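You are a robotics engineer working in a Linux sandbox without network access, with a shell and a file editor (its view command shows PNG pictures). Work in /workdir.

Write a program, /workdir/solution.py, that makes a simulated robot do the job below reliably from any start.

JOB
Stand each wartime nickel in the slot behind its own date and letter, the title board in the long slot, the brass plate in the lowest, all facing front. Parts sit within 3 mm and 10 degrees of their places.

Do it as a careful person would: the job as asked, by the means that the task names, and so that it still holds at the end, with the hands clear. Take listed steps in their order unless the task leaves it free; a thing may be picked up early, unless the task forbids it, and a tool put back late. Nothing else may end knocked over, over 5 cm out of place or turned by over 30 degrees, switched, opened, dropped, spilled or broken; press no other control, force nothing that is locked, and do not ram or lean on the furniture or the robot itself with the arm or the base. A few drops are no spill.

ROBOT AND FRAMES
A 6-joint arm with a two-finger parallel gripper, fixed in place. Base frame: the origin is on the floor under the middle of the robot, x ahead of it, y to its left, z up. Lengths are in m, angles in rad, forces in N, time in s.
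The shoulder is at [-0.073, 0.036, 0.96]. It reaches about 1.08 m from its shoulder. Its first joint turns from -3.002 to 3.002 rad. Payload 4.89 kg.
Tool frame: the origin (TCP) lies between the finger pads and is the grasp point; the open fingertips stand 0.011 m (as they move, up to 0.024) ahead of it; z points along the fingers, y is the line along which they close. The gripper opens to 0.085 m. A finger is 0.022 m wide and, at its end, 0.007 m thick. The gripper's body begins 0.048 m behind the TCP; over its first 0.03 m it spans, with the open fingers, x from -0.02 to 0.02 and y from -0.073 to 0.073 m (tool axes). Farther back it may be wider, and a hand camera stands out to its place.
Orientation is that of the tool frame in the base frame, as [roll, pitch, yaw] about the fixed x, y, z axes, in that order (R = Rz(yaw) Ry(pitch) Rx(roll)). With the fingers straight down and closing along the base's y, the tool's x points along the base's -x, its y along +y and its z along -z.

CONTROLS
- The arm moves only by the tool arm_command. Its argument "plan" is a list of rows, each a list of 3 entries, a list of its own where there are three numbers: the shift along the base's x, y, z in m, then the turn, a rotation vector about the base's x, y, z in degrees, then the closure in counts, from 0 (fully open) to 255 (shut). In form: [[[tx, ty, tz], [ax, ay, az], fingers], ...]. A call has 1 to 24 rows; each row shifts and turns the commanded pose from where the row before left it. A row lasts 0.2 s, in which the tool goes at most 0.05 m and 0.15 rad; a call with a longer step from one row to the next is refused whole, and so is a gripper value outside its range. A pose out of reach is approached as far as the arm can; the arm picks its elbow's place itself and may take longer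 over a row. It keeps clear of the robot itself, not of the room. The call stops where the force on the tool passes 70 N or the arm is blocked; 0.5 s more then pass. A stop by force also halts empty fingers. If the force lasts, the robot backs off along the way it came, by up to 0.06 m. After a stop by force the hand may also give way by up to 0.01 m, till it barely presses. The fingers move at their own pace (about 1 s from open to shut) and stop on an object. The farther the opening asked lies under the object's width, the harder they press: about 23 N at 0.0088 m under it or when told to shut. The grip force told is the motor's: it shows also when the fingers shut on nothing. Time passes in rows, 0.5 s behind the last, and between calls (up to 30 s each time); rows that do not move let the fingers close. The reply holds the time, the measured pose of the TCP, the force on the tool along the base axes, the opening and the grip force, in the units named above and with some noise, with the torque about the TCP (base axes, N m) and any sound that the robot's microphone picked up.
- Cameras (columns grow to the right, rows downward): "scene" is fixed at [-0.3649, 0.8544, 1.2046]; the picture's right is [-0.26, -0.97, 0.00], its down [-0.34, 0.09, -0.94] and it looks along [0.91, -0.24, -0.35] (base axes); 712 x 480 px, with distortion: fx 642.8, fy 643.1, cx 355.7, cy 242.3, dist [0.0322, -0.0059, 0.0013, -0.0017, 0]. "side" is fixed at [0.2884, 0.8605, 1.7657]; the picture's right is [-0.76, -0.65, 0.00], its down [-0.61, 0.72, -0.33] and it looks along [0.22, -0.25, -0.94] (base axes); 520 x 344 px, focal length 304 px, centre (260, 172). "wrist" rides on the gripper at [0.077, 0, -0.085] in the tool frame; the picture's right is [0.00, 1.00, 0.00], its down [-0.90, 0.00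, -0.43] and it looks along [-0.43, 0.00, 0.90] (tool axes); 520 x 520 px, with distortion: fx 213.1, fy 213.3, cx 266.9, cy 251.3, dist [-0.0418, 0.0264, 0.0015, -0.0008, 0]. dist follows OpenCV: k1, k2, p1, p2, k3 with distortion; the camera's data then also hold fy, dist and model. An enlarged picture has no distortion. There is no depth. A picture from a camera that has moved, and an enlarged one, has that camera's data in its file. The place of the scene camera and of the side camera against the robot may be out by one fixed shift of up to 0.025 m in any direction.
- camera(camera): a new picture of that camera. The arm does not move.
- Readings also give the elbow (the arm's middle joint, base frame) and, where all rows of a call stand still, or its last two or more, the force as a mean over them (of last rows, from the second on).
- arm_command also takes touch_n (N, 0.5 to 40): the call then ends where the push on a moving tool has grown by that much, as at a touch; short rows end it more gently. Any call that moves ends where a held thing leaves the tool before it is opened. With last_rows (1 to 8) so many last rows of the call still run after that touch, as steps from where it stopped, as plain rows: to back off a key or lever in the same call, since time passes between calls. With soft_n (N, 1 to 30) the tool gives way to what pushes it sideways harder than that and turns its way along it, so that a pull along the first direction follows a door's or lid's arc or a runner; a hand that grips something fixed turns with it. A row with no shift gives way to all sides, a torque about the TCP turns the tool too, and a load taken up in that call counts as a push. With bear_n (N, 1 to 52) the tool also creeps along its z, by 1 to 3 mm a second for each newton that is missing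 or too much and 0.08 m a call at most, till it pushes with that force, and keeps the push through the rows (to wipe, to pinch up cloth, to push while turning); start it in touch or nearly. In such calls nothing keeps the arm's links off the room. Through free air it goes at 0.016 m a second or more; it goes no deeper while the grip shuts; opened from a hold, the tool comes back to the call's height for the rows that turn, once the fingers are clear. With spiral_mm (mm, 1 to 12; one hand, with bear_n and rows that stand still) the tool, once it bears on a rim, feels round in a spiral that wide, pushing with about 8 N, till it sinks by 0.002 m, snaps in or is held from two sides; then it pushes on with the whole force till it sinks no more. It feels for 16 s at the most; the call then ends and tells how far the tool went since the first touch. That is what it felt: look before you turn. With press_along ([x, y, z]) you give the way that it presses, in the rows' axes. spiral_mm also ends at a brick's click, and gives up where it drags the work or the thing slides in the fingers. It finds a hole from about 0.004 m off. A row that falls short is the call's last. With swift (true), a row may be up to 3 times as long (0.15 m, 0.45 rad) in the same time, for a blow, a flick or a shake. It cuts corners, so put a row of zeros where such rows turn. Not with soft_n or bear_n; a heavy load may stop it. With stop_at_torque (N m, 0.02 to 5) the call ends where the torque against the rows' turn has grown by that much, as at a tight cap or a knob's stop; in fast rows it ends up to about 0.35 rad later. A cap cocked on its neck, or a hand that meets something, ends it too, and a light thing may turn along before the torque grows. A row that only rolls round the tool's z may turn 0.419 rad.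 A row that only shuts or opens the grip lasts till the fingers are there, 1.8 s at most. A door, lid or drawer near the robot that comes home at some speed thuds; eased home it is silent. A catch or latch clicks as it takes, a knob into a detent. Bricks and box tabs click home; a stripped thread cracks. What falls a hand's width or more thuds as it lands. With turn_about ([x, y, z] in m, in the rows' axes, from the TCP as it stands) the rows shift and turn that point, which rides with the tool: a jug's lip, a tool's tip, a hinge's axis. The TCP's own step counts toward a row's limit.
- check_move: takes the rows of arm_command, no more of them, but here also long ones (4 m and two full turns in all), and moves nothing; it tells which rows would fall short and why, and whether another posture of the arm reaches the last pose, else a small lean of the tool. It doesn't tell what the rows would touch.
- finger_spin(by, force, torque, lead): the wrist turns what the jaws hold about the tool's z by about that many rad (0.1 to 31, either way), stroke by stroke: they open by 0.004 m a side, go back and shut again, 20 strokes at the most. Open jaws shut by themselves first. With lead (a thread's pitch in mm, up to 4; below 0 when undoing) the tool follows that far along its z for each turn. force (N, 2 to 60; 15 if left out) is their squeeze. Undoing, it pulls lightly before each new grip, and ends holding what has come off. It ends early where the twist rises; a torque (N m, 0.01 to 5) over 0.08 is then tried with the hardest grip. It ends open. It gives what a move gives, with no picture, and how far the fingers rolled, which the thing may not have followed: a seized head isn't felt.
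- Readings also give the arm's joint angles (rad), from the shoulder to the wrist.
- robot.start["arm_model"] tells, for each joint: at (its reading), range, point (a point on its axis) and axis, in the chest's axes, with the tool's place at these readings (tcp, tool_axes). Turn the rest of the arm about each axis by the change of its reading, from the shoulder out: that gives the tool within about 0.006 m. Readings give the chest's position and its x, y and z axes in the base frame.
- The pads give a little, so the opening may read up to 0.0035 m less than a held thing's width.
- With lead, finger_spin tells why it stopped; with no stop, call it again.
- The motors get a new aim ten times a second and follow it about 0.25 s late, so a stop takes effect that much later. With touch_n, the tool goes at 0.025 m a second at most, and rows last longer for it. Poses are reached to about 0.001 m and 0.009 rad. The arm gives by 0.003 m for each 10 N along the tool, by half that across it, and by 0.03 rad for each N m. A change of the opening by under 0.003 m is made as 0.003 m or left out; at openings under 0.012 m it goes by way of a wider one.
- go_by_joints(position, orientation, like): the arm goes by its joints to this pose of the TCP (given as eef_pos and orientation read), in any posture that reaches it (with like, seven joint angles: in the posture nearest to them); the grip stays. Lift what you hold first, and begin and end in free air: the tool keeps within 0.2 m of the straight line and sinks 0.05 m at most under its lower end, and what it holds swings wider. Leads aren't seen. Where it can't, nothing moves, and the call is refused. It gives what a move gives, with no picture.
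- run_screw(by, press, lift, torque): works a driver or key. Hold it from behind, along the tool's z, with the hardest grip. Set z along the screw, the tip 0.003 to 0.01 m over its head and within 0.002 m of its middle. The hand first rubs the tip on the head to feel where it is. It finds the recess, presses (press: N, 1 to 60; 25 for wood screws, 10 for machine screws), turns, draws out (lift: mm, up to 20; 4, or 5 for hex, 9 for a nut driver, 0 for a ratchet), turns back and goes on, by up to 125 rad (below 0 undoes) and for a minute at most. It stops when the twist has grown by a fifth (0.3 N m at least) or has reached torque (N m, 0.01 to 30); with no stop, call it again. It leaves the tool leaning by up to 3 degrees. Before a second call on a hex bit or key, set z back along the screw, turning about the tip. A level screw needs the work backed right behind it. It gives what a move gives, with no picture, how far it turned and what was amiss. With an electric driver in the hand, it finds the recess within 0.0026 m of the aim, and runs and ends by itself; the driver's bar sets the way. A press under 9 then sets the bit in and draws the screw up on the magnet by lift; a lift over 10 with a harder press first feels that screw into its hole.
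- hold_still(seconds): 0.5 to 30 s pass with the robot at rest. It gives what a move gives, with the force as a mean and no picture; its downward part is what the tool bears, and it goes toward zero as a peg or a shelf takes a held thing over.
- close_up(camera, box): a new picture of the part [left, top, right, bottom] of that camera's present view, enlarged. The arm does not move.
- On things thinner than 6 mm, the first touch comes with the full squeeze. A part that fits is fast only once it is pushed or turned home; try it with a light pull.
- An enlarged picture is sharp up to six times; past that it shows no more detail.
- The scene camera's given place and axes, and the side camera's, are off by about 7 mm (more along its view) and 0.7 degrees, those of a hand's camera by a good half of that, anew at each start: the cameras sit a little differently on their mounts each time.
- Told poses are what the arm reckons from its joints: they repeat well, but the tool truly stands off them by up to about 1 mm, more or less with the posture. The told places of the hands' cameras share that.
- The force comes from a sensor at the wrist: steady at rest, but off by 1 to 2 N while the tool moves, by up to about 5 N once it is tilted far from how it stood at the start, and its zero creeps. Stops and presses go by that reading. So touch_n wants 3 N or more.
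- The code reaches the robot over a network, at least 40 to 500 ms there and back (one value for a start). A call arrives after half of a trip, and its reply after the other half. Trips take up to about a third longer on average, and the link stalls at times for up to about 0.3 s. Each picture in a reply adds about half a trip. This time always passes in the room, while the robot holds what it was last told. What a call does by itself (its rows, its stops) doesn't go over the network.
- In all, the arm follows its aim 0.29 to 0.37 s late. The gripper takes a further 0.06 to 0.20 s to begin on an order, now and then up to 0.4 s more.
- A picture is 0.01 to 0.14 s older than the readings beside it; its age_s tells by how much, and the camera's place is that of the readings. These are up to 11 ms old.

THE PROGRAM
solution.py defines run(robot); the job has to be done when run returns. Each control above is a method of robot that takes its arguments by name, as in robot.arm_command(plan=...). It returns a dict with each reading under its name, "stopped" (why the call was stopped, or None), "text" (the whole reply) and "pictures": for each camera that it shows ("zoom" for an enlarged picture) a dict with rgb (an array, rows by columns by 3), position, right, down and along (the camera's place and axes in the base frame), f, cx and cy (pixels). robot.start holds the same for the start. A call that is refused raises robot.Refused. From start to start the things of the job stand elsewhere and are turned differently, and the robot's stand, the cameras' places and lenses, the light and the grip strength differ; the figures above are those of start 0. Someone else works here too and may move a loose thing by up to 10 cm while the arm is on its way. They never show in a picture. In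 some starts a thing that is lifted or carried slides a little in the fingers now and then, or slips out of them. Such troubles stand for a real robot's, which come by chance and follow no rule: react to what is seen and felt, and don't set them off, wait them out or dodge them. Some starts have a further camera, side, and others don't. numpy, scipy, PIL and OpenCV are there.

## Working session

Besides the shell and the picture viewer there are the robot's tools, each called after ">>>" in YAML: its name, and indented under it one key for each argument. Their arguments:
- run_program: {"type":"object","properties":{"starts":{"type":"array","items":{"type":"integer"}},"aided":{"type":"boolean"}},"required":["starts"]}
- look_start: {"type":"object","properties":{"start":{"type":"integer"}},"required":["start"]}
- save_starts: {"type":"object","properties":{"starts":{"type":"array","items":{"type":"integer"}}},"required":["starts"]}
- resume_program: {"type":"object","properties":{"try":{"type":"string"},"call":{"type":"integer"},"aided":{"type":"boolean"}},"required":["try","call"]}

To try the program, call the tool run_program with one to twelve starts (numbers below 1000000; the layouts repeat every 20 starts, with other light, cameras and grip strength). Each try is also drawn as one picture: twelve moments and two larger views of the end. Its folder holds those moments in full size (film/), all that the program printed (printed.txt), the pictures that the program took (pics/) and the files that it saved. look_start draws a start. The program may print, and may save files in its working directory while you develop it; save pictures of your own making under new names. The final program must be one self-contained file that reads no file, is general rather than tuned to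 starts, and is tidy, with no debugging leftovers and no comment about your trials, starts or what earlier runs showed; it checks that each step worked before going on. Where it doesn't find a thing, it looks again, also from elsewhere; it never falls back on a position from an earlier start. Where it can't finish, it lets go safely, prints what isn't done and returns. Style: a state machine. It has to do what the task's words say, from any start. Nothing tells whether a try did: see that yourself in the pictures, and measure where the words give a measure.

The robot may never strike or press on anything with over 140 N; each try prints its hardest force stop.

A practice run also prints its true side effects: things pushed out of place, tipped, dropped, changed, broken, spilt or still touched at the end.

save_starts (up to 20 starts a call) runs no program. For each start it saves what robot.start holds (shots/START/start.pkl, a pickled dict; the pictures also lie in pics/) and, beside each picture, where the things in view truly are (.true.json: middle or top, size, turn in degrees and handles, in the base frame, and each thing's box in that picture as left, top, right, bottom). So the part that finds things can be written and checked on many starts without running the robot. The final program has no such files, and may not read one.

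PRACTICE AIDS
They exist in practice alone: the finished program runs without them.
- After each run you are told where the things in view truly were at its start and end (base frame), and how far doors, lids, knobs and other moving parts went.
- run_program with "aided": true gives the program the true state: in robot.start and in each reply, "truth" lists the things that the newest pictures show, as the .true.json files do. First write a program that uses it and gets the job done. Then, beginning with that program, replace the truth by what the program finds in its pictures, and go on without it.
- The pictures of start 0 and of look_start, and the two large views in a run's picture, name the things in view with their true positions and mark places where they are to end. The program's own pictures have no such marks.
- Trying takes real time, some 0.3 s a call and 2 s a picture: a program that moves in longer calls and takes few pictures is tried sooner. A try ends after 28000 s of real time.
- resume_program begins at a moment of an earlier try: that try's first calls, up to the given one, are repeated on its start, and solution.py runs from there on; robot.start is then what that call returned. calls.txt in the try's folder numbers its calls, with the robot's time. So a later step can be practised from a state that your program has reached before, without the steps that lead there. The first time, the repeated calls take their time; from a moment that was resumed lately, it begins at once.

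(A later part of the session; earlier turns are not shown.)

```bash
cd /workdir && cat src/b_vision.py src/b_vision2.py
```

```text
# ---------------------------------------------------------------- seeing

TONES = {"white": lambda rgb: rgb.min(axis=2),
         "gold": lambda rgb: rgb[..., 0],
         "dark": lambda rgb: 255 - (rgb[..., 0] + rgb[..., 1]) / 2,
         "paper": lambda rgb: rgb[..., 1]}


class View:
    """An enlarged picture of the hand camera, whose told place is corrected by mount."""

    def __init__(self, picture, mount):
        self.rgb = picture["rgb"].astype(np.float32)
        axes = np.column_stack([picture["right"], picture["down"], picture["along"]])
        self.told = pose(picture["position"], Rotation.from_matrix(axes).as_matrix())
        self.lens = np.array([[picture["f"], 0, picture["cx"] - 0.5],
                              [0, picture["f"], picture["cy"] - 0.5], [0, 0, 1]])
        self.tones = {}
        self.set_mount(mount)

    def set_mount(self, mount):
        self.camera = nudged(self.told, mount)
        self.eye = self.camera[:3, 3]
        self.matrix = self.lens @ inverse(self.camera)[:3]

    def project(self, points):
        image = np.asarray(points) @ self.matrix[:, :3].T + self.matrix[:, 3]
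        return image[..., :2] / np.maximum(image[..., 2:], 1e-6)

    def shows(self, points):
        pixels = self.project(points)
        return ((pixels > 1) & (pixels < np.array(self.rgb.shape[1::-1]) - 2)).all(axis=-1)

    def on_level(self, point, height):
        """Where the line of sight through the point crosses that height."""
        ray = point - self.eye
        return self.eye + ray * (height - self.eye[2]) / ray[2]

    def ground(self, height):
        """The picture's corners on the level plane at that height."""
        rows, cols = self.rgb.shape[:2]
        pixels = np.array([[0, 0, 1], [cols, 0, 1], [cols, rows, 1], [0, rows, 1]])
        rays = pixels @ np.linalg.inv(self.matrix[:, :3]).T
        rays /= np.linalg.norm(rays, axis=1, keepdims=True)
        return self.eye + rays * (height - self.eye[2]) / np.minimum(rays[:, 2:], -0.45)

    def facing(self, plane):
        ray = self.eye - plane[:3, 3]
        return float(ray @ plane[:3, 2] / np.linalg.norm(ray))

    def pitch_at(self, point):
        return float((point - self.eye) @ self.camera[:3, 2] / self.lens[0, 0])

    def flatten(self, plane, shape, pitch, tone):
        """The plane as seen square on, and the map from those pixels to the plane's x, y, 1."""
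        if tone not in self.tones:
            self.tones[tone] = np.ascontiguousarray(TONES[tone](self.rgb))
        grid = np.array([[pitch, 0, -pitch * (shape[1] - 1) / 2],
                         [0, -pitch, pitch * (shape[0] - 1) / 2], [0, 0, 1]])
        flat = cv2.warpPerspective(self.tones[tone], self.matrix @ plane[:, [0, 1, 3]] @ grid,
                                   (int(shape[1]), int(shape[0])),
                                   flags=cv2.INTER_LINEAR | cv2.WARP_INVERSE_MAP,
                                   borderMode=cv2.BORDER_REPLICATE)
        return flat, grid


def on_plane(plane, grid, pixels):
    pixels = np.asarray(pixels, float)
    return carry(plane, (pixels @ grid[:, :2].T + grid[:, 2]) * [1, 1, 0])


def likeness(flat, pattern):
    """Correlation with the pattern at each shift; patches without contrast score nothing."""
    shape = pattern.shape
    centred = pattern - pattern.mean()
    product = cv2.matchTemplate(flat, centred / np.linalg.norm(centred), cv2.TM_CCORR)
    inner = np.s_[:product.shape[0], :product.shape[1]]
    mean = cv2.boxFilter(flat, -1, shape[::-1], anchor=(0, 0))[inner]
    square = cv2.sqrBoxFilter(flat, -1, shape[::-1], anchor=(0, 0))[inner]
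    return product / np.sqrt((np.maximum(square - mean ** 2, 0) + 4) * pattern.size)


def peaks(scores, least, count):
    tops = (scores >= cv2.dilate(scores, np.ones((7, 15), np.uint8))) & (scores > least)
    rows, cols = np.nonzero(tops)
    best = np.argsort(-scores[rows, cols])[:count]
    return [(float(scores[rows[k], cols[k]]), np.array([cols[k], rows[k]])) for k in best]


class Sighting:
    """Points of a thing, in its own frame, and the pixels at which a view shows them."""

    def __init__(self, view, lettering, points, pixels, score):
        self.view, self.lettering = view, lettering
        self.points, self.pixels, self.score = points, pixels, score

    def misfit(self, frame):
        return (self.view.project(carry(frame, self.points)) - self.pixels).ravel()


def sight(view, frame, lettering, reach):
    """Finds the lettering within reach of where a thing at that frame would show it."""
    plane = frame @ lettering.place
    facing = view.facing(plane)
    if facing < 0.2 or not view.shows(plane[:3, 3]):
        return None
    native = view.pitch_at(plane[:3, 3])
    pitch = max(0.3 * MM, 0.8 * native)
    pattern = lettering.picture(pitch, max(0.7, 0.6 * native / math.sqrt(facing) / pitch))
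    margin = int(reach / pitch) + 3
    flat, grid = view.flatten(plane, np.array(pattern.shape) + 2 * margin, pitch, lettering.tone)
    _, score, _, shift = cv2.minMaxLoc(likeness(flat, pattern))
    if score < 0.4:
        return None
    warp = np.array([[1, 0, shift[0]], [0, 1, shift[1]]], np.float32)
    try:
        score, warp = cv2.findTransformECC(
            pattern, flat, warp, cv2.MOTION_AFFINE,
            (cv2.TERM_CRITERIA_COUNT | cv2.TERM_CRITERIA_EPS, 30, 1e-4), None, 3)
    except cv2.error:
        return None
    spots = corners([0.6, 0.6, 0])[::2, :2] * pattern.shape[::-1]
    spots += (np.array(pattern.shape[::-1]) - 1) / 2
    found = on_plane(plane, grid, spots @ warp[:, :2].T + warp[:, 2])
    ends = np.array([[0, 0], [1, 0], [1, 1], [0, 1]]) * pattern.shape[::-1]
    whole = view.shows(on_plane(plane, grid, ends @ warp[:, :2].T + warp[:, 2])).all()
    if score < 0.72 or not whole or np.abs(warp[:, :2] - np.eye(2)).max() > 0.45:
        return None
    return Sighting(view, lettering, on_plane(lettering.place, grid, spots + margin),
                    view.project(found), score)


def sight_all(views, frame, prints, reach):
    found = (sight(view, frame, lettering, reach) for view in views for lettering in prints)
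    return [sighting for sighting in found if sighting]


def solve(sightings, prior, spread):
    """The frame that fits the sightings, within about spread (own axes) of the prior."""
    def misfit(change):
        frame = nudged(prior, change * spread)
        return np.concatenate([s.misfit(frame) / 0.3 for s in sightings] + [change])
    change = least_squares(misfit, np.zeros(6), loss="soft_l1", f_scale=2.0, max_nfev=40).x
    return nudged(prior, change * spread)


def track(view, frame, prints, spread, reach, least=1):
    """Refines a thing's frame on its prints. Gives the frame and the sightings, or None."""
    prior, sightings = frame, []
    for window in (reach, min(reach, 4 * MM), 1.5 * MM):
        sightings = sight_all([view], frame, prints, window)
        if len(sightings) < least:
            return None
        frame = solve(sightings, prior, spread)
    sightings = [s for s in sightings if np.abs(s.misfit(frame)).max() < 2.5]
    return (frame, sightings) if len(sightings) >= least else None


def date_scores(view, plane, width, tone):
    """How well the last digit and the letter of the date on that plane agree with each date."""
    pitch, scores = 0.4 * MM, []
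    blur = max(0.7, 0.7 * view.pitch_at(plane[:3, 3]) / pitch)
    for date in DATES:
        pattern = Print(DATE_INK[date], width, plane, tone).picture(pitch, blur)
        flat, _ = view.flatten(plane, np.array(pattern.shape) + 4, pitch, tone)
        cuts = np.round(np.array([0.52, 0.74, 1.0]) * pattern.shape[1]).astype(int)
        scores.append(np.mean([likeness(flat[:, a:b + 4], pattern[:, a:b]).max()
                               for a, b in zip(cuts, cuts[1:])]))
    return np.array(scores)


def read_holder(view, frame):
    """The date on the holder at that frame, or None where it is in doubt."""
    band = holder_prints(None)[0]
    scores = date_scores(view, frame @ band.place, band.size[0], band.tone)
    second, best = np.sort(scores)[-2:]
    return DATES[scores.argmax()] if best > 0.8 and best - second > 0.025 else None


def stand_guesses(view, level):
    """Frames of a stand on a table at that level whose labels fall on bright oblongs."""
    pitch = 2 * MM
    pattern = np.zeros((12, 27), np.float32)
    pattern[2:10, 2:25] = 1
    pattern[4:8, 4:23] = 0.6
    pattern = cv2.GaussianBlur(pattern, (0, 0), 0.7)
    middle = (np.array(pattern.shape[::-1]) - 1) / 2
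    height = level + LABELS[:, 2].mean()
    ground = view.ground(height)
    guesses = []
    for yaw in np.arange(0, 180, 6) * DEG:
        local = carry(inverse(upright([0, 0, height], yaw)), ground)
        plane = upright([0, 0, height], yaw) @ pose((local.min(0) + local.max(0)) / 2)
        flat, grid = view.flatten(plane, np.ptp(local, axis=0)[1::-1] / pitch + 30, pitch, "paper")
        scores = likeness(flat, pattern)
        near = np.pad(cv2.dilate(scores, np.ones((5, 5), np.uint8)), 1)
        to_plane = np.linalg.inv(view.matrix @ plane[:, [0, 1, 3]] @ grid)
        for (_, pixel), flip in itertools.product(peaks(scores, 0.55, 8), (0, math.pi)):
            point = on_plane(plane, grid, pixel + middle)
            spread = carry(upright([0, 0, 0], yaw + flip), LABELS)
            origins = np.array([view.on_level(point, level + z) for z in LABELS[:, 2]]) - spread
            image = view.project(origins[:, None] + spread) @ to_plane[:, :2].T + to_plane[:, 2]
            cells = np.round(image[..., :2] / image[..., 2:] - middle).astype(int) + 1
            cells = np.clip(cells, 0, np.array(near.shape[::-1]) - 1)
            support = np.maximum(near[cells[..., 1], cells[..., 0]] - 0.3, 0).sum(axis=1)
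            guesses.append((support.max(), upright(origins[support.argmax()], yaw + flip)))
    guesses.sort(key=lambda guess: -guess[0])
    return [frame for support, frame in guesses[:6] if support > 1.2]


def standing_guesses(view, lettering, height):
    """Frames of upright parts, their middle at that height, that would show this lettering."""
    pitch = 0.9 * MM
    pattern = lettering.picture(pitch, 0.9)
    middle = (np.array(pattern.shape[::-1]) - 1) / 2
    level = height + lettering.place[2, 3]
    ground = view.ground(level)
    guesses = []
    for yaw in np.arange(0, 360, 10) * DEG:
        axes = upright([view.eye[0], view.eye[1], level], yaw)
        local = carry(inverse(axes), ground)
        depth = max(local[:, 1].min(), 0.3 * (view.eye[2] - level))
        while depth < local[:, 1].max():
            span = min(np.ptp(local[:, 0]), 2.4 * depth)
            centre = np.clip((local[:, 0].min() + local[:, 0].max()) / 2, -span / 4, span / 4)
            plane = axes @ pose([centre, depth, 0]) @ FACE
            slack = 0.04 * (view.eye[2] - level) + 4 * MM
            shape = np.array(pattern.shape) + [2 * slack / pitch, span / pitch]
            flat, grid = view.flatten(plane, shape, pitch, lettering.tone)
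            for score, pixel in peaks(likeness(flat, pattern), 0.55, 4):
                point = view.on_level(on_plane(plane, grid, pixel + middle), level)
                if view.shows(point):
                    frame = upright(point, yaw) @ pose(-lettering.place[:3, 3])
                    guesses.append((score, frame))
            depth *= 1.08
    return best_apart(guesses)


def best_apart(guesses, count=12):
    kept = []
    for _, frame in sorted(guesses, key=lambda guess: -guess[0]):
        if len(kept) < count and all(distance(frame, other) > 20 * MM for other in kept):
            kept.append(frame)
    return kept



# ---------------------------------------------------------------- seeing a part that has fallen

COIN_RADIUS = 10.6 * MM
COIN_HEIGHT = -2 * MM


def shades(rgb):
    """Redness, yellowness and brightness of each pixel, all as logarithms."""
    logs = np.log(cv2.GaussianBlur(rgb, (0, 0), 0.8) + 4)
    return np.dstack([logs[..., 0] - logs[..., 1], logs[..., 1] - logs[..., 2], logs.mean(axis=2)])


def shade_of(view, frame, kind):
    """The shade of a part's front."""
    plane = frame @ pose([0, -kind.size[1] / 2, kind.size[2] / 5]) @ FACE
    spots = np.mgrid[-0.4:0.4:9j, -0.25:0.25:5j, 0:1].reshape(3, -1).T * kind.size[[0, 2, 1]]
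    return np.median(sample(shades(view.rgb), view.project(carry(plane, spots))[None])[0], axis=0)


def sample(image, pixels):
    return cv2.remap(image, np.ascontiguousarray(pixels, np.float32), None, cv2.INTER_LINEAR)


class Wireframe:
    """Short strokes along a part's edges and coin rims, each with the two faces that meet there."""

    def __init__(self, kind):
        strokes = []
        for a, b, c in ((0, 1, 2), (2, 1, 0)):
            for first, second, step in itertools.product((-1, 1), (-1, 1), np.arange(-3.5, 4) / 8):
                along, side, face = np.eye(3)[a], first * np.eye(3)[c], second * np.eye(3)[b]
                middle = (along * step + (side + face) / 2) * kind.size
                strokes.append((middle, along, face, side, kind.size[a] / 8))
        for sign, angle in itertools.product((-1, 1), np.arange(12) * 30 * DEG):
            if kind is HOLDER:
                face, spoke = sign * np.eye(3)[1], np.array([math.cos(angle), 0, math.sin(angle)])
                middle = face * kind.size / 2 + UP * COIN_HEIGHT + COIN_RADIUS * spoke
                strokes.append((middle, np.cross(face, spoke), face, 0 * face, 10 * MM))
        middles, alongs, self.faces, self.sides, self.weights = map(np.array, zip(*strokes))
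        self.middles, self.on_coin = middles, ~self.sides.any(axis=1)
        self.points = np.vstack([middles, middles + alongs * MM]).astype(np.float32)
        inner = np.mgrid[-0.4:0.4:6j, 0:1, -0.4:0.4:4j].reshape(3, -1).T * kind.size
        self.inner = inner.astype(np.float32)
        self.outer = 1.6 * self.inner[np.abs(inner / kind.size).max(axis=1) > 0.39]

    def strengths(self, eyes):
        """How much each stroke counts, for eyes given in the part's frame."""
        face = eyes @ self.faces.T - (self.middles * self.faces).sum(axis=1)
        side = eyes @ self.sides.T - (self.middles * self.sides).sum(axis=1)
        edge = np.array([0, 1, 0.3])[(face > 0).astype(int) + (side > 0)]
        coin = np.clip(2.5 * face / np.linalg.norm(eyes, axis=1, keepdims=True), 0, 1)
        return np.where(self.on_coin, coin, edge) * self.weights


class Evidence:
    """What one view shows of a part: edges, its colour and coins. Known things are left out."""

    def __init__(self, view, part, known):
        self.view = view
        self.free = np.ones(view.rgb.shape[:2], np.float32)
        for frame, size in known:
            outline = view.project(carry(frame, corners(size + 2 * MM)))
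            if np.abs(outline).max() < 5000:
                cv2.fillConvexPoly(self.free, cv2.convexHull(outline.astype(np.int32)), 0)
        self.shades = shades(view.rgb)
        across, down = (cv2.Sobel(self.shades * np.float32([2, 2, 1]), -1, *order, scale=1 / 8)
                        for order in ((1, 0), (0, 1)))
        xx, yy, xy = ((a * b).sum(axis=2) for a, b in ((across, across), (down, down), (across, down)))
        size = np.sqrt(xx + yy) + 1e-6
        slant = np.dstack([yy - xx, -2 * xy]) * (self.free / (size * (size + 0.035)))[..., None]
        self.edges = [cv2.GaussianBlur(slant, (0, 0), blur) * gain
                      for blur, gain in ((5, 3), (2.5, 1.7), (0.6, 1))]
        self.colour = None
        if part.kind is not HOLDER:
            red, yellow, light = np.moveaxis(self.shades - part.shade.astype(np.float32), 2, 0)
            if part.kind is TITLE:
                match = np.minimum((0.17 - red - yellow) / 0.1, (1.0 - light) / 0.3)
            else:
                match = np.minimum((yellow - red + 0.22) / 0.1, (light + 0.7) / 0.3)
            self.colour = cv2.GaussianBlur(np.clip(match, -1, 1) * self.free, (0, 0), 4)

    def coins(self):
        """Frames of holders that would show the coins in this view, each in both its slants."""
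        grey = np.clip((self.shades[..., 2] - 2) * 70, 0, 255).astype(np.uint8)
        found = []
        for region in cv2.MSER_create(3, 60, 6000, 0.5).detectRegions(grey)[0]:
            hull = cv2.convexHull(region)
            spread = np.cov(region.T) + np.eye(2) / 12
            area = 4 * math.pi * math.sqrt(max(np.linalg.det(spread), 0))
            if (len(hull) < 8 or len(region) < 0.985 * area
                    or self.free[region[:, 1], region[:, 0]].mean() < 0.7):
                continue
            rays = np.c_[region, np.ones(len(region))] @ np.linalg.inv(self.view.matrix[:, :3]).T
            rays /= np.linalg.norm(rays, axis=1, keepdims=True)
            (_, minor, major), axes = np.linalg.eigh(np.cov(rays.T))
            ray, ratio = rays.mean(axis=0), math.sqrt(minor / major)
            centre = self.view.eye + ray * COIN_RADIUS / (2 * math.sqrt(major))
            if ratio > 0.18 and all(np.linalg.norm(centre - c) > 8 * MM for c, _ in found):
                found += [(centre, ratio * ray + sign * math.sqrt(1 - ratio ** 2) * axes[:, 1])
                          for sign in (-1, 1)]
        return [facing_frame(centre + normal * HOLDER.size[1] / 2, normal) for centre, normal in found]

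    def pixels(self, frames, points):
        matrices = (self.view.matrix @ frames).astype(np.float32)
        image = points @ matrices[:, :, :3].transpose(0, 2, 1) + matrices[:, None, :, 3]
        return image[..., :2] / np.maximum(image[..., 2:], 1e-3)

    def agreement(self, frames, wireframe, level):
        """For each frame, how well the part there explains the view, and how much of it shows."""
        middles, ends = np.split(self.pixels(frames, wireframe.points), 2, axis=1)
        across, down = np.moveaxis(ends - middles, 2, 0)
        slant = sample(self.edges[level], middles)
        along = ((slant[..., 0] * (across ** 2 - down ** 2) + slant[..., 1] * 2 * across * down)
                 / (across ** 2 + down ** 2 + 0.05))
        eyes = np.einsum("nij,ni->nj", frames[:, :3, :3], self.view.eye - frames[:, :3, 3])
        strengths = wireframe.strengths(eyes)
        score = (np.maximum(along, -0.1) * strengths).sum(axis=1)
        if self.colour is not None:
            inside = sample(self.colour, self.pixels(frames, wireframe.inner)).mean(axis=1)
            around = sample(self.colour, self.pixels(frames, wireframe.outer))
            open_to_view = np.abs(eyes[:, 1]) / np.linalg.norm(eyes, axis=1) + 0.15
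            score += ((inside - np.maximum(around, 0).mean(axis=1)) * open_to_view
                      * strengths.sum(axis=1) * (1.0, 0.5, 0.2)[level])
        return score, strengths.sum(axis=1)


def facing_frame(position, back):
    """A frame at the position whose y runs along back."""
    across = np.cross(back, UP + [0.01, 0.02, 0])
    across /= np.linalg.norm(across)
    return pose(position, np.column_stack([across, back / np.linalg.norm(back),
                                           np.cross(across, back) / np.linalg.norm(back)]))


def outline_guesses(evidence, kind, near):
    """Many rough frames for the part, from the coins or from the patches of its colour."""
    if kind is HOLDER:
        coins = [frame for seen in evidence for frame in seen.coins()
                 if -0.035 < frame[2, 3] - near[2] < 0.12]
        return [[frame @ turn([0, spin * DEG, 0]) @ pose(-UP * COIN_HEIGHT)
                 for spin in range(0, 360, 10)] for frame in coins]
    cells = near + np.mgrid[-0.16:0.16:65j, -0.16:0.16:65j, -0.02:0.1:25j].reshape(3, 65, -1).T
    votes = sum(sample(cv2.GaussianBlur(np.maximum(seen.colour, 0), (0, 0), kind.size[2] * 400),
                       seen.view.project(cells)) ** 0.5 for seen in evidence).ravel()
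    best = np.argsort(-votes)[:3000:10]
    centres = best_apart([(votes[k], pose(cells.reshape(-1, 3)[k])) for k in best], 3)
    backs = [math.sin(slope) * heading(yaw) + math.cos(slope) * UP
             for slope in np.arange(1, 92, 15) * DEG
             for yaw in np.linspace(0, math.tau, 1 + int(24 * math.sin(slope)), endpoint=False)]
    spins = np.array([turn([0, spin * DEG, 0]) for spin in range(0, 180, 12)])
    return [list(facing_frame(centre[:3, 3], back) @ spins) for centre in centres for back in backs]


def fit_outline(evidence, kind, groups):
    """The frame whose outline best agrees with the views, and its score; from groups of guesses."""
    wireframe, chance = Wireframe(kind), np.random.default_rng(0)

    def scores(frames, level):
        sums = sum(np.array(seen.agreement(frames.reshape(-1, 4, 4), wireframe, level))
                   for seen in evidence)
        return (sums[0] / sums[1]).reshape(frames.shape[:-2])

    def changed(frames, changes):
        steps = np.tile(np.eye(4), (*changes.shape[:-1], 1, 1))
        steps[..., :3, 3] = changes[..., :3]
        steps[..., :3, :3] = Rotation.from_rotvec(
            changes[..., 3:].reshape(-1, 3)).as_matrix().reshape(*changes.shape[:-1], 3, 3)
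        return frames @ steps

    frames = np.array([group[k] for group in groups
                       for k in np.argsort(-scores(np.array(group), 0))[:3]])
    size = np.r_[[1, 1, 1], 2.5 / kind.size[[2, 0, 0]]] * (2 if kind is TITLE else 1)
    for level, count, spread in ((0, 24, 4 * MM), (1, 12, 2 * MM), (2, 4, 1 * MM), (2, 4, 0.4 * MM)):
        frames = frames[np.argsort(-scores(frames, level))[:count]]
        if spread == 1 * MM and kind is HOLDER:
            frames = np.vstack([frames @ spin for spin in QUARTER_TURNS])
        for shrink in np.geomspace(1, 0.35, 7):
            changes = chance.normal(size=(len(frames), 40, 6)) * size * spread * shrink
            order = np.argsort(-scores(changed(frames[:, None], changes), level), axis=1)
            frames = changed(frames, np.take_along_axis(changes, order[:, :4, None], 1).mean(axis=1))
    final = scores(frames, 2)
    return frames[final.argmax()], float(final.max())


def orient(views, part, frame, before):
    """Tells front from back and top from bottom, by the lettering or else by the turn before."""
    same = [frame @ spin @ flip for spin in part.kind.spins for flip in HALF_TURNS]
    seen = [sight_all(views, option, part.prints, 3 * MM) for option in same]
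    best = int(np.argmax([sum(s.score for s in sightings) for sightings in seen]))
    if seen[best]:
        return solve(seen[best], same[best], np.r_[[0.3 * MM] * 3, [0.5 * DEG] * 3]), seen[best]
    hidden = same[:2] if part.kind is HOLDER else same
    return min(hidden, key=lambda option: 3 * max(view.facing(option @ FACE) for view in views)
               + angle_between(option, before)), []
```

```bash
cd /workdir && cat src/d_plan.py src/e_room.py
```

```text
# ---------------------------------------------------------------- planning a grasp

STEEPEST = 61 * DEG
HOVER = 12 * MM
REGRASP_COST = 8


class Grasp:
    """A way to hold a part: the tool's pose in the part's frame and the openings used."""

    def __init__(self, tip, width, by_faces, cost, give):
        self.width, self.by_faces, self.cost, self.give = width, by_faces, cost, give
        self.force = 12 if cost < 6 else 7
        self.tool = tip @ pose([0, 0, -fingertip(width)])
        self.wide = min(width + (10 if by_faces else 14) * MM, FULL_OPENING)
        self.narrow = min(width + 6.3 * MM, FULL_OPENING)

    def points(self, opening):
        """The hand in the part's frame: open, shut, and open on its way in."""
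        points = hand_points(opening)
        return carry(self.tool, np.vstack([points, hand_points(self.width)[::3],
                                           points[::2] - [0, 0, 20 * MM]]))


def grasps_from_above(kind, size):
    """Grasps as (pose of the fingertips, width, by faces, cost, give) for a part of that size."""
    overlap = kind.overlap if kind is not PLATE else 7 * MM
    middle, deep = (size[2] - overlap) / 2, pose([0, 0, overlap / 2])
    for tilt, share in itertools.product(np.arange(-6, 7) * 7.5 * DEG, (0, -0.15, 0.15, -0.3, 0.3)):
        tip = tool_pose([share * size[0], 0, middle], 0, [0, tilt, 0]) @ deep
        yield tip, size[1], True, 4 * (kind is PLATE) + 2 * abs(share), np.zeros(3)
    if size[0] > FULL_OPENING - 10 * MM:
        return
    middle, deep = (size[2] - kind.overlap) / 2, pose([0, 0, kind.overlap / 2])
    for tilt in np.arange(-5, 6) * 7.5 * DEG:
        tip = tool_pose([0, 0, middle], math.pi / 2, [tilt, 0, 0]) @ deep
        yield tip, size[0], False, 4 * (kind is not PLATE), np.zeros(3)
    # A part that lies is pinched by its edges with one corner of the fingertips.
    tilts = np.array([30, 37.5, 45, 52.5, 60, 75, 90]) * DEG
    for tilt, side, share, under in itertools.product(tilts, (-1, 1), (0.2, 0.38), (0, 4 * MM)):
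        corner = [0, side * (size[1] / 2 + under), share * size[2]]
        tip = tool_pose(corner, math.pi / 2, [side * tilt, 0, 0]) @ pose([-side * HALF_FINGER, 0, 0])
        yield (tip, size[0], False, (6 if under else 8) + 4 * share,
               np.array([0, 0 if under else -side * 3 * MM, 0]))


def is_upright(frame):
    return abs(frame[2, 1]) < 0.05


def leaning(frame, kind, lean):
    """The part leant in its slot."""
    height = np.abs(frame[2, :3]) @ kind.size
    pivot = pose(frame[:3, 3] + UP * (kind.slot_depth - height) / 2)
    return pivot @ turn(np.cross(frame[:3, 1], UP) * lean) @ inverse(pivot) @ frame


class Planner:
    """Chooses among all the grasps of one kind of part."""

    def __init__(self, arm, kind):
        self.arm, self.kind, self.grasps = arm, kind, []
        for spin, roll in itertools.product(QUARTER_TURNS, HALF_TURNS):
            size = np.abs(spin[:3, :3]) @ kind.size
            for tip, width, by_faces, cost, give in grasps_from_above(kind, size.round(4)):
                self.grasps.append(Grasp(spin @ tip @ roll, width, by_faces, cost, carry(spin, give)))
        body = [(np.eye(4), kind.size)]
        self.grasps = [g for g in self.grasps
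                       if clearances(carry(g.tool, hand_points(g.wide)), body) > 3 * MM]
        self.tools = np.array([g.tool for g in self.grasps])
        self.by_faces = np.array([g.by_faces for g in self.grasps])
        self.cost = np.array([g.cost for g in self.grasps])
        self.taking = np.array([g.points(g.wide) + g.give for g in self.grasps], np.float32)
        self.leaving = np.array([g.points(g.narrow) + g.give for g in self.grasps], np.float32)

    def reach(self, frame):
        """For each grasp the cost of the arm's posture, and the part's frame leant to suit it."""
        arm, kind = self.arm, self.kind
        leans = np.array([0, -0.5, 0.5, -1, 1] if is_upright(frame) else [0]) * kind.lean
        frames = np.array([leaning(frame, kind, lean) for lean in leans])
        tools = frames[:, None] @ self.tools
        spare = np.min([arm.spare(tools), arm.spare(tools @ pose([0, 0, -kind.overlap - 8 * MM])),
                        arm.spare(shifted(tools, UP * (kind.slot_depth + HOVER))),
                        arm.spare(shifted(tools, UP * 55 * MM)) + 9 * MM], axis=0)
        tilt = np.arccos(np.clip(-tools[..., 2, 2], -1, 1))
        cost = (np.abs(leans[:, None]) / (0.6 * DEG) + np.maximum(14 * MM - spare, 0) / (4 * MM)
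                + tilt / (30 * DEG) + np.maximum(tilt - 45 * DEG, 0) / (10 * DEG)
                + np.maximum(np.abs(arm.posture(tools)[2]) - 2.8, 0) * 10)
        cost[(spare < LEAST_SPARE) | (tilt > STEEPEST)] = np.inf
        cost[1:, ~self.by_faces] = np.inf
        return cost.min(axis=0), frames[cost.argmin(axis=0)]

    def stance(self, frame, obstacles, taking, among=True):
        """For each grasp the cost of taking or leaving the part at that frame."""
        cost, frames = self.reach(frame)
        cost[~(np.isfinite(cost) & among)] = np.inf
        open_ones = np.flatnonzero(np.isfinite(cost))
        tools = frames[open_ones] @ self.tools[open_ones]
        points = carry(frames[open_ones].astype(np.float32),
                       (self.taking if taking else self.leaving)[open_ones])
        room = np.minimum(clearances(points, obstacles),
                          clearances(self.arm.links(tools), obstacles, LINK_RADIUS))
        cost[open_ones] += np.where(room > 1 * MM, (ROOMY - room) / (1.5 * MM), np.inf)
        if not taking:
            pads = tools[:, :3, 3] + 10 * MM * tools[:, :3, 2] - frame[:3, 3]
            cost[open_ones] += np.abs(pads @ np.cross(frame[:3, 1], UP)) * 4 / self.kind.size[0]
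        return cost

    def first_move(self, take, targets, obstacles):
        """The cheapest way to targets[0], where need be with new grasps at the other targets.

        take is the cost of each grasp at the start. Gives the whole cost, the first grasp and
        the number of the first target.
        """
        among = np.isfinite(take) | (len(targets) > 1)
        leave = np.array([self.stance(target, obstacles, False, among) for target in targets])
        left = np.r_[0, np.full(len(targets) - 1, np.inf)]
        if len(targets) > 1:
            retake = np.array([self.stance(target, obstacles, True) for target in targets[1:]])
            for _ in range(3):
                onward = (leave + left[:, None]).min(axis=0) + self.cost
                left[1:] = REGRASP_COST + (retake + onward).min(axis=1)
        total = take + self.cost + leave + left[:, None]
        target, grasp = np.unravel_index(total.argmin(), total.shape)
        return total.min(), self.grasps[grasp], target

    def leant(self, frame, grasp):
        return self.reach(frame)[1][self.grasps.index(grasp)]


# ---------------------------------------------------------------- the room as known

# How far a thing may be off its expected frame, along and about its own axes.
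LOOSE = np.array([50 * MM, 50 * MM, 30 * MM, 0.5 * DEG, 0.5 * DEG, 10 * DEG])
ON_TABLE = np.array([50 * MM, 50 * MM, 0.7 * MM, 0.15 * DEG, 0.15 * DEG, 10 * DEG])
STANDING = np.array([20 * MM, 20 * MM, 0.15 * MM, 0.3 * DEG, 0.2 * DEG, 10 * DEG])
IN_SLOT = np.array([20 * MM, 0.15 * MM, 20 * MM, 0.5 * DEG, 10 * DEG, 0.5 * DEG])
FREE = np.array([20 * MM, 20 * MM, 20 * MM, 15 * DEG, 15 * DEG, 15 * DEG])


class Room:
    """Where the table, the stand and the parts are, as far as the pictures have shown."""

    def __init__(self, table):
        self.table = table
        self.stand = None
        self.labels = [label_print(k, None) for k in range(len(LABELS))]
        self.parts = [Part(date, HOLDER, holder_prints(date)) for date in DATES]
        self.parts += [Part("title board", TITLE, TITLE_PRINTS, LONG_SLOT),
                       Part("brass plate", PLATE, PLATE_PRINTS, LOWEST_SLOT)]
        self.named = {part.name: part for part in self.parts}

    def fixtures(self):
        """The table, the stand, the trays and their rests, as boxes (frame, size)."""
        boxes = [(pose([0, 0, self.table - 0.05]), np.array([4, 4, 0.1]))]
        for front, top in STEPS if self.stand is not None else []:
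            depth = STAND_SIZE[1] / 2 - front
            boxes.append((self.stand @ pose([0, front + depth / 2, top / 2]),
                          np.array([STAND_SIZE[0], depth, top])))
        for part in self.parts:
            if part.rest is not None:
                width, thickness, height = part.kind.size
                boxes.append((part.rest @ pose(UP * (part.kind.rest_height - height) / 2),
                              np.array([width + 14 * MM, thickness + 10 * MM, part.kind.rest_height])))
                if part.kind is not HOLDER:
                    boxes.append((self.tray_of(part), TRAY_SIZE))
        return boxes

    @staticmethod
    def tray_of(part):
        return part.rest @ pose(-BACK_REST - UP * (part.kind.size[2] + TRAY_SIZE[2]) / 2)

    def others(self, part=None, seated=False):
        """The other parts as boxes, where they are or else where they are to end."""
        return [(self.seat_of(other) if seated else other.pose, other.kind.size)
                for other in self.parts if other is not part and other.pose is not None]

    def covered(self, part, frame, others):
        """Whether another part is in the way of this one at that frame or just above."""
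        points = carry(frame, lattice(part.kind.size, 9))
        return clearances(np.vstack([points + UP * rise * MM for rise in (0, 13, 30)]), others) < -2 * MM

    def seat_of(self, part):
        return self.stand @ part.seat

    def in_stand(self, frame):
        inside = np.abs(carry(inverse(self.stand), frame[:3, 3])[:2]) < STAND_SIZE[:2] / 2
        return inside.all() and is_upright(frame)

    def stopovers(self, part, others, near):
        """Frames at which to set a part down for a new grasp.

        It may stand in a free slot, stand on a tray behind an empty rest, or lie on that rest.
        """
        def nearest_free(frames, count):
            free = [frame for frame in frames if not self.covered(part, frame, others)]
            return sorted(free, key=lambda frame: np.linalg.norm(frame[:3, 3] - near))[:count]
        _, thickness, height = part.kind.size
        seats = [self.seat_of(other) for other in self.parts if other.kind is part.kind]
        frames = [seat @ pose(UP * (np.abs(spin[2, :3]) @ part.kind.size - height) / 2) @ spin @ flip
                  for seat in [self.seat_of(part)] + nearest_free(seats, 1)
                  for spin in QUARTER_TURNS for flip in HALF_TURNS]
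        rests = [other.rest @ pose(-UP * HOLDER.size[2] / 2) for other in self.parts
                 if other.kind is HOLDER and other.moved]
        behind = [rest @ pose([0, 33 * MM, height / 2]) for rest in rests if part.kind is not TITLE]
        frames += [frame @ flip for frame in nearest_free(behind, 2) for flip in HALF_TURNS]
        face_down = (part.last if part.pose is None else part.pose)[2, 1] > 0.5
        lying = pose(UP * (HOLDER.rest_height + thickness / 2)) @ turn([math.pi * (face_down - 0.5), 0, 0])
        return frames + [frame @ turn([0, eighth * 45 * DEG, 0])
                         for frame in nearest_free([rest @ lying for rest in rests], 2)
                         for eighth in range(8)]

    def is_known(self, frame):
        return any(distance(frame, other) < 5 * MM for other, _ in self.others())

    def standing_height(self, kind):
        return self.table + TRAY_SIZE[2] + kind.size[2] / 2

    def spot_stand(self, view, level, spread):
        """The stand's frame and sightings in a view, wherever it is; or None."""
        found = [track(view, guess, self.labels, spread, 8 * MM, 4)
                 for guess in stand_guesses(view, level)[:3]]
        return max(filter(None, found), key=lambda fit: len(fit[1]), default=None)

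    def note_stand(self, view, anywhere):
        """Updates the stand's frame, and that of the parts in it. Tells whether it was seen."""
        prior = shifted(self.stand, UP * (self.table - self.stand[2, 3]))
        found = (track(view, prior, self.labels, ON_TABLE, 5 * MM, 3)
                 or anywhere and self.spot_stand(view, self.table, ON_TABLE))
        if not found or not self.labels_agree(view, *found):
            return False
        self.stand = found[0]
        for part in self.parts:
            if part.berth is not None:
                part.pose = self.stand @ part.berth
        return True

    def labels_agree(self, view, frame, sightings):
        """Whether the labels read as they should; a fit that is one slot off does not."""
        right = [DATES[date_scores(view, frame @ s.lettering.place, s.lettering.size[0], "dark").argmax()]
                 == s.lettering.date for s in sightings]
        return np.mean(right) > 0.6

    def note_rest(self, part, frame):
        """Notes a part that stands on its tray. A tray that has moved takes its rests along."""
        if part.kind is not HOLDER and part.rest is not None and distance(part.rest, frame) > 4 * MM:
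            tray = [(self.tray_of(part), TRAY_SIZE + UP)]
            for other in self.parts:
                if other.moved and clearances(other.rest[None, :3, 3], tray) < 0:
                    other.rest = frame @ inverse(part.rest) @ other.rest
        part.pose = part.rest = frame

    def note_standing(self, view):
        """Notes each missing part that stands on a tray in this view."""
        wanted = {part.name: part for part in self.parts if part.pose is None and not part.moved}
        searches = [(HOLDER, holder_prints(None), None)] if set(wanted) & set(DATES) else []
        searches += [(p.kind, p.prints, p) for p in wanted.values() if p.kind is not HOLDER]
        for kind, prints, known in searches:
            for guess in standing_guesses(view, prints[0], self.standing_height(kind)):
                found = not self.is_known(guess) and track(view, guess, prints, STANDING, 6 * MM)
                part = found and (known or wanted.get(read_holder(view, found[0])))
                if part:
                    self.note_rest(part, found[0])
                    part.shade = shade_of(view, part.pose, kind)

    def note_part(self, part, frame, views):
        """Notes the part at that frame; or the holder that it turns out to be, by its date."""
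        if part.kind is HOLDER and views:
            view = max(views, key=lambda view: view.facing(frame @ FACE))
            other = self.named.get(read_holder(view, frame), part)
            if other is not part and not other.placed:
                part.mislay()
                other.mislay()
                part.last, part = other.last, other
        error = inverse(self.seat_of(part)) @ frame
        part.pose, part.moved, part.searches = frame, True, 0
        part.placed = (np.abs(error[:3, 3]).max() < 2.2 * MM and bool(views)
                       and angle_between(error, np.eye(4)) < 7 * DEG)
        if part.placed:
            part.berth, part.pose = part.seat, self.seat_of(part)
        return part

    def note_slotted(self, view, part):
        """Tells whether the view shows the part down in the slot into which it was put."""
        for spin in part.kind.spins:
            expected = self.stand @ part.berth @ spin
            found = track(view, expected, part.prints, IN_SLOT, 6 * MM)
            if (found and abs((found[0] - expected)[2, 3]) < 2.2 * MM
                    and angle_between(found[0], expected) < 5 * DEG):
                part = self.note_part(part, found[0], [view])
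                part.berth = inverse(self.stand) @ part.pose
                return True
        return False

    def by_lettering(self, views, part):
        """The frame of a part that is about upright, from its lettering in two views or more."""
        for view in views:
            guesses = [part.rest, self.seat_of(part)]
            guesses += standing_guesses(view, part.prints[0], self.standing_height(part.kind))
            for guess in guesses:
                found = not self.is_known(guess) and track(view, guess, part.prints, FREE, 10 * MM)
                frame, sightings = found or (None, [])
                for reach in (6 * MM, 2 * MM) if found else ():
                    sightings = sight_all(views, frame, part.prints, reach)
                    frame = solve(sightings, frame, FREE)
                seen_in = list({s.view for s in sightings if np.abs(s.misfit(frame)).max() < 1.5})
                if len(seen_in) > 1 and not self.is_known(frame):
                    return frame, seen_in
        return None

    def by_outline(self, views, part, near):
        """The frame of a part that lies or leans anyhow, and the views that show its lettering."""
        evidence = [Evidence(view, part, self.others(part)) for view in views]
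        guesses = outline_guesses(evidence, part.kind, near) + [[part.rest], [part.rest @ HALF_TURNS[1]]]
        frame, score = fit_outline(evidence, part.kind, guesses)
        frame, sightings = orient(views, part, frame, part.last)
        if (score > 0.45 or sightings) and not self.is_known(frame):
            return frame, [s.view for s in sightings]
        return None
```

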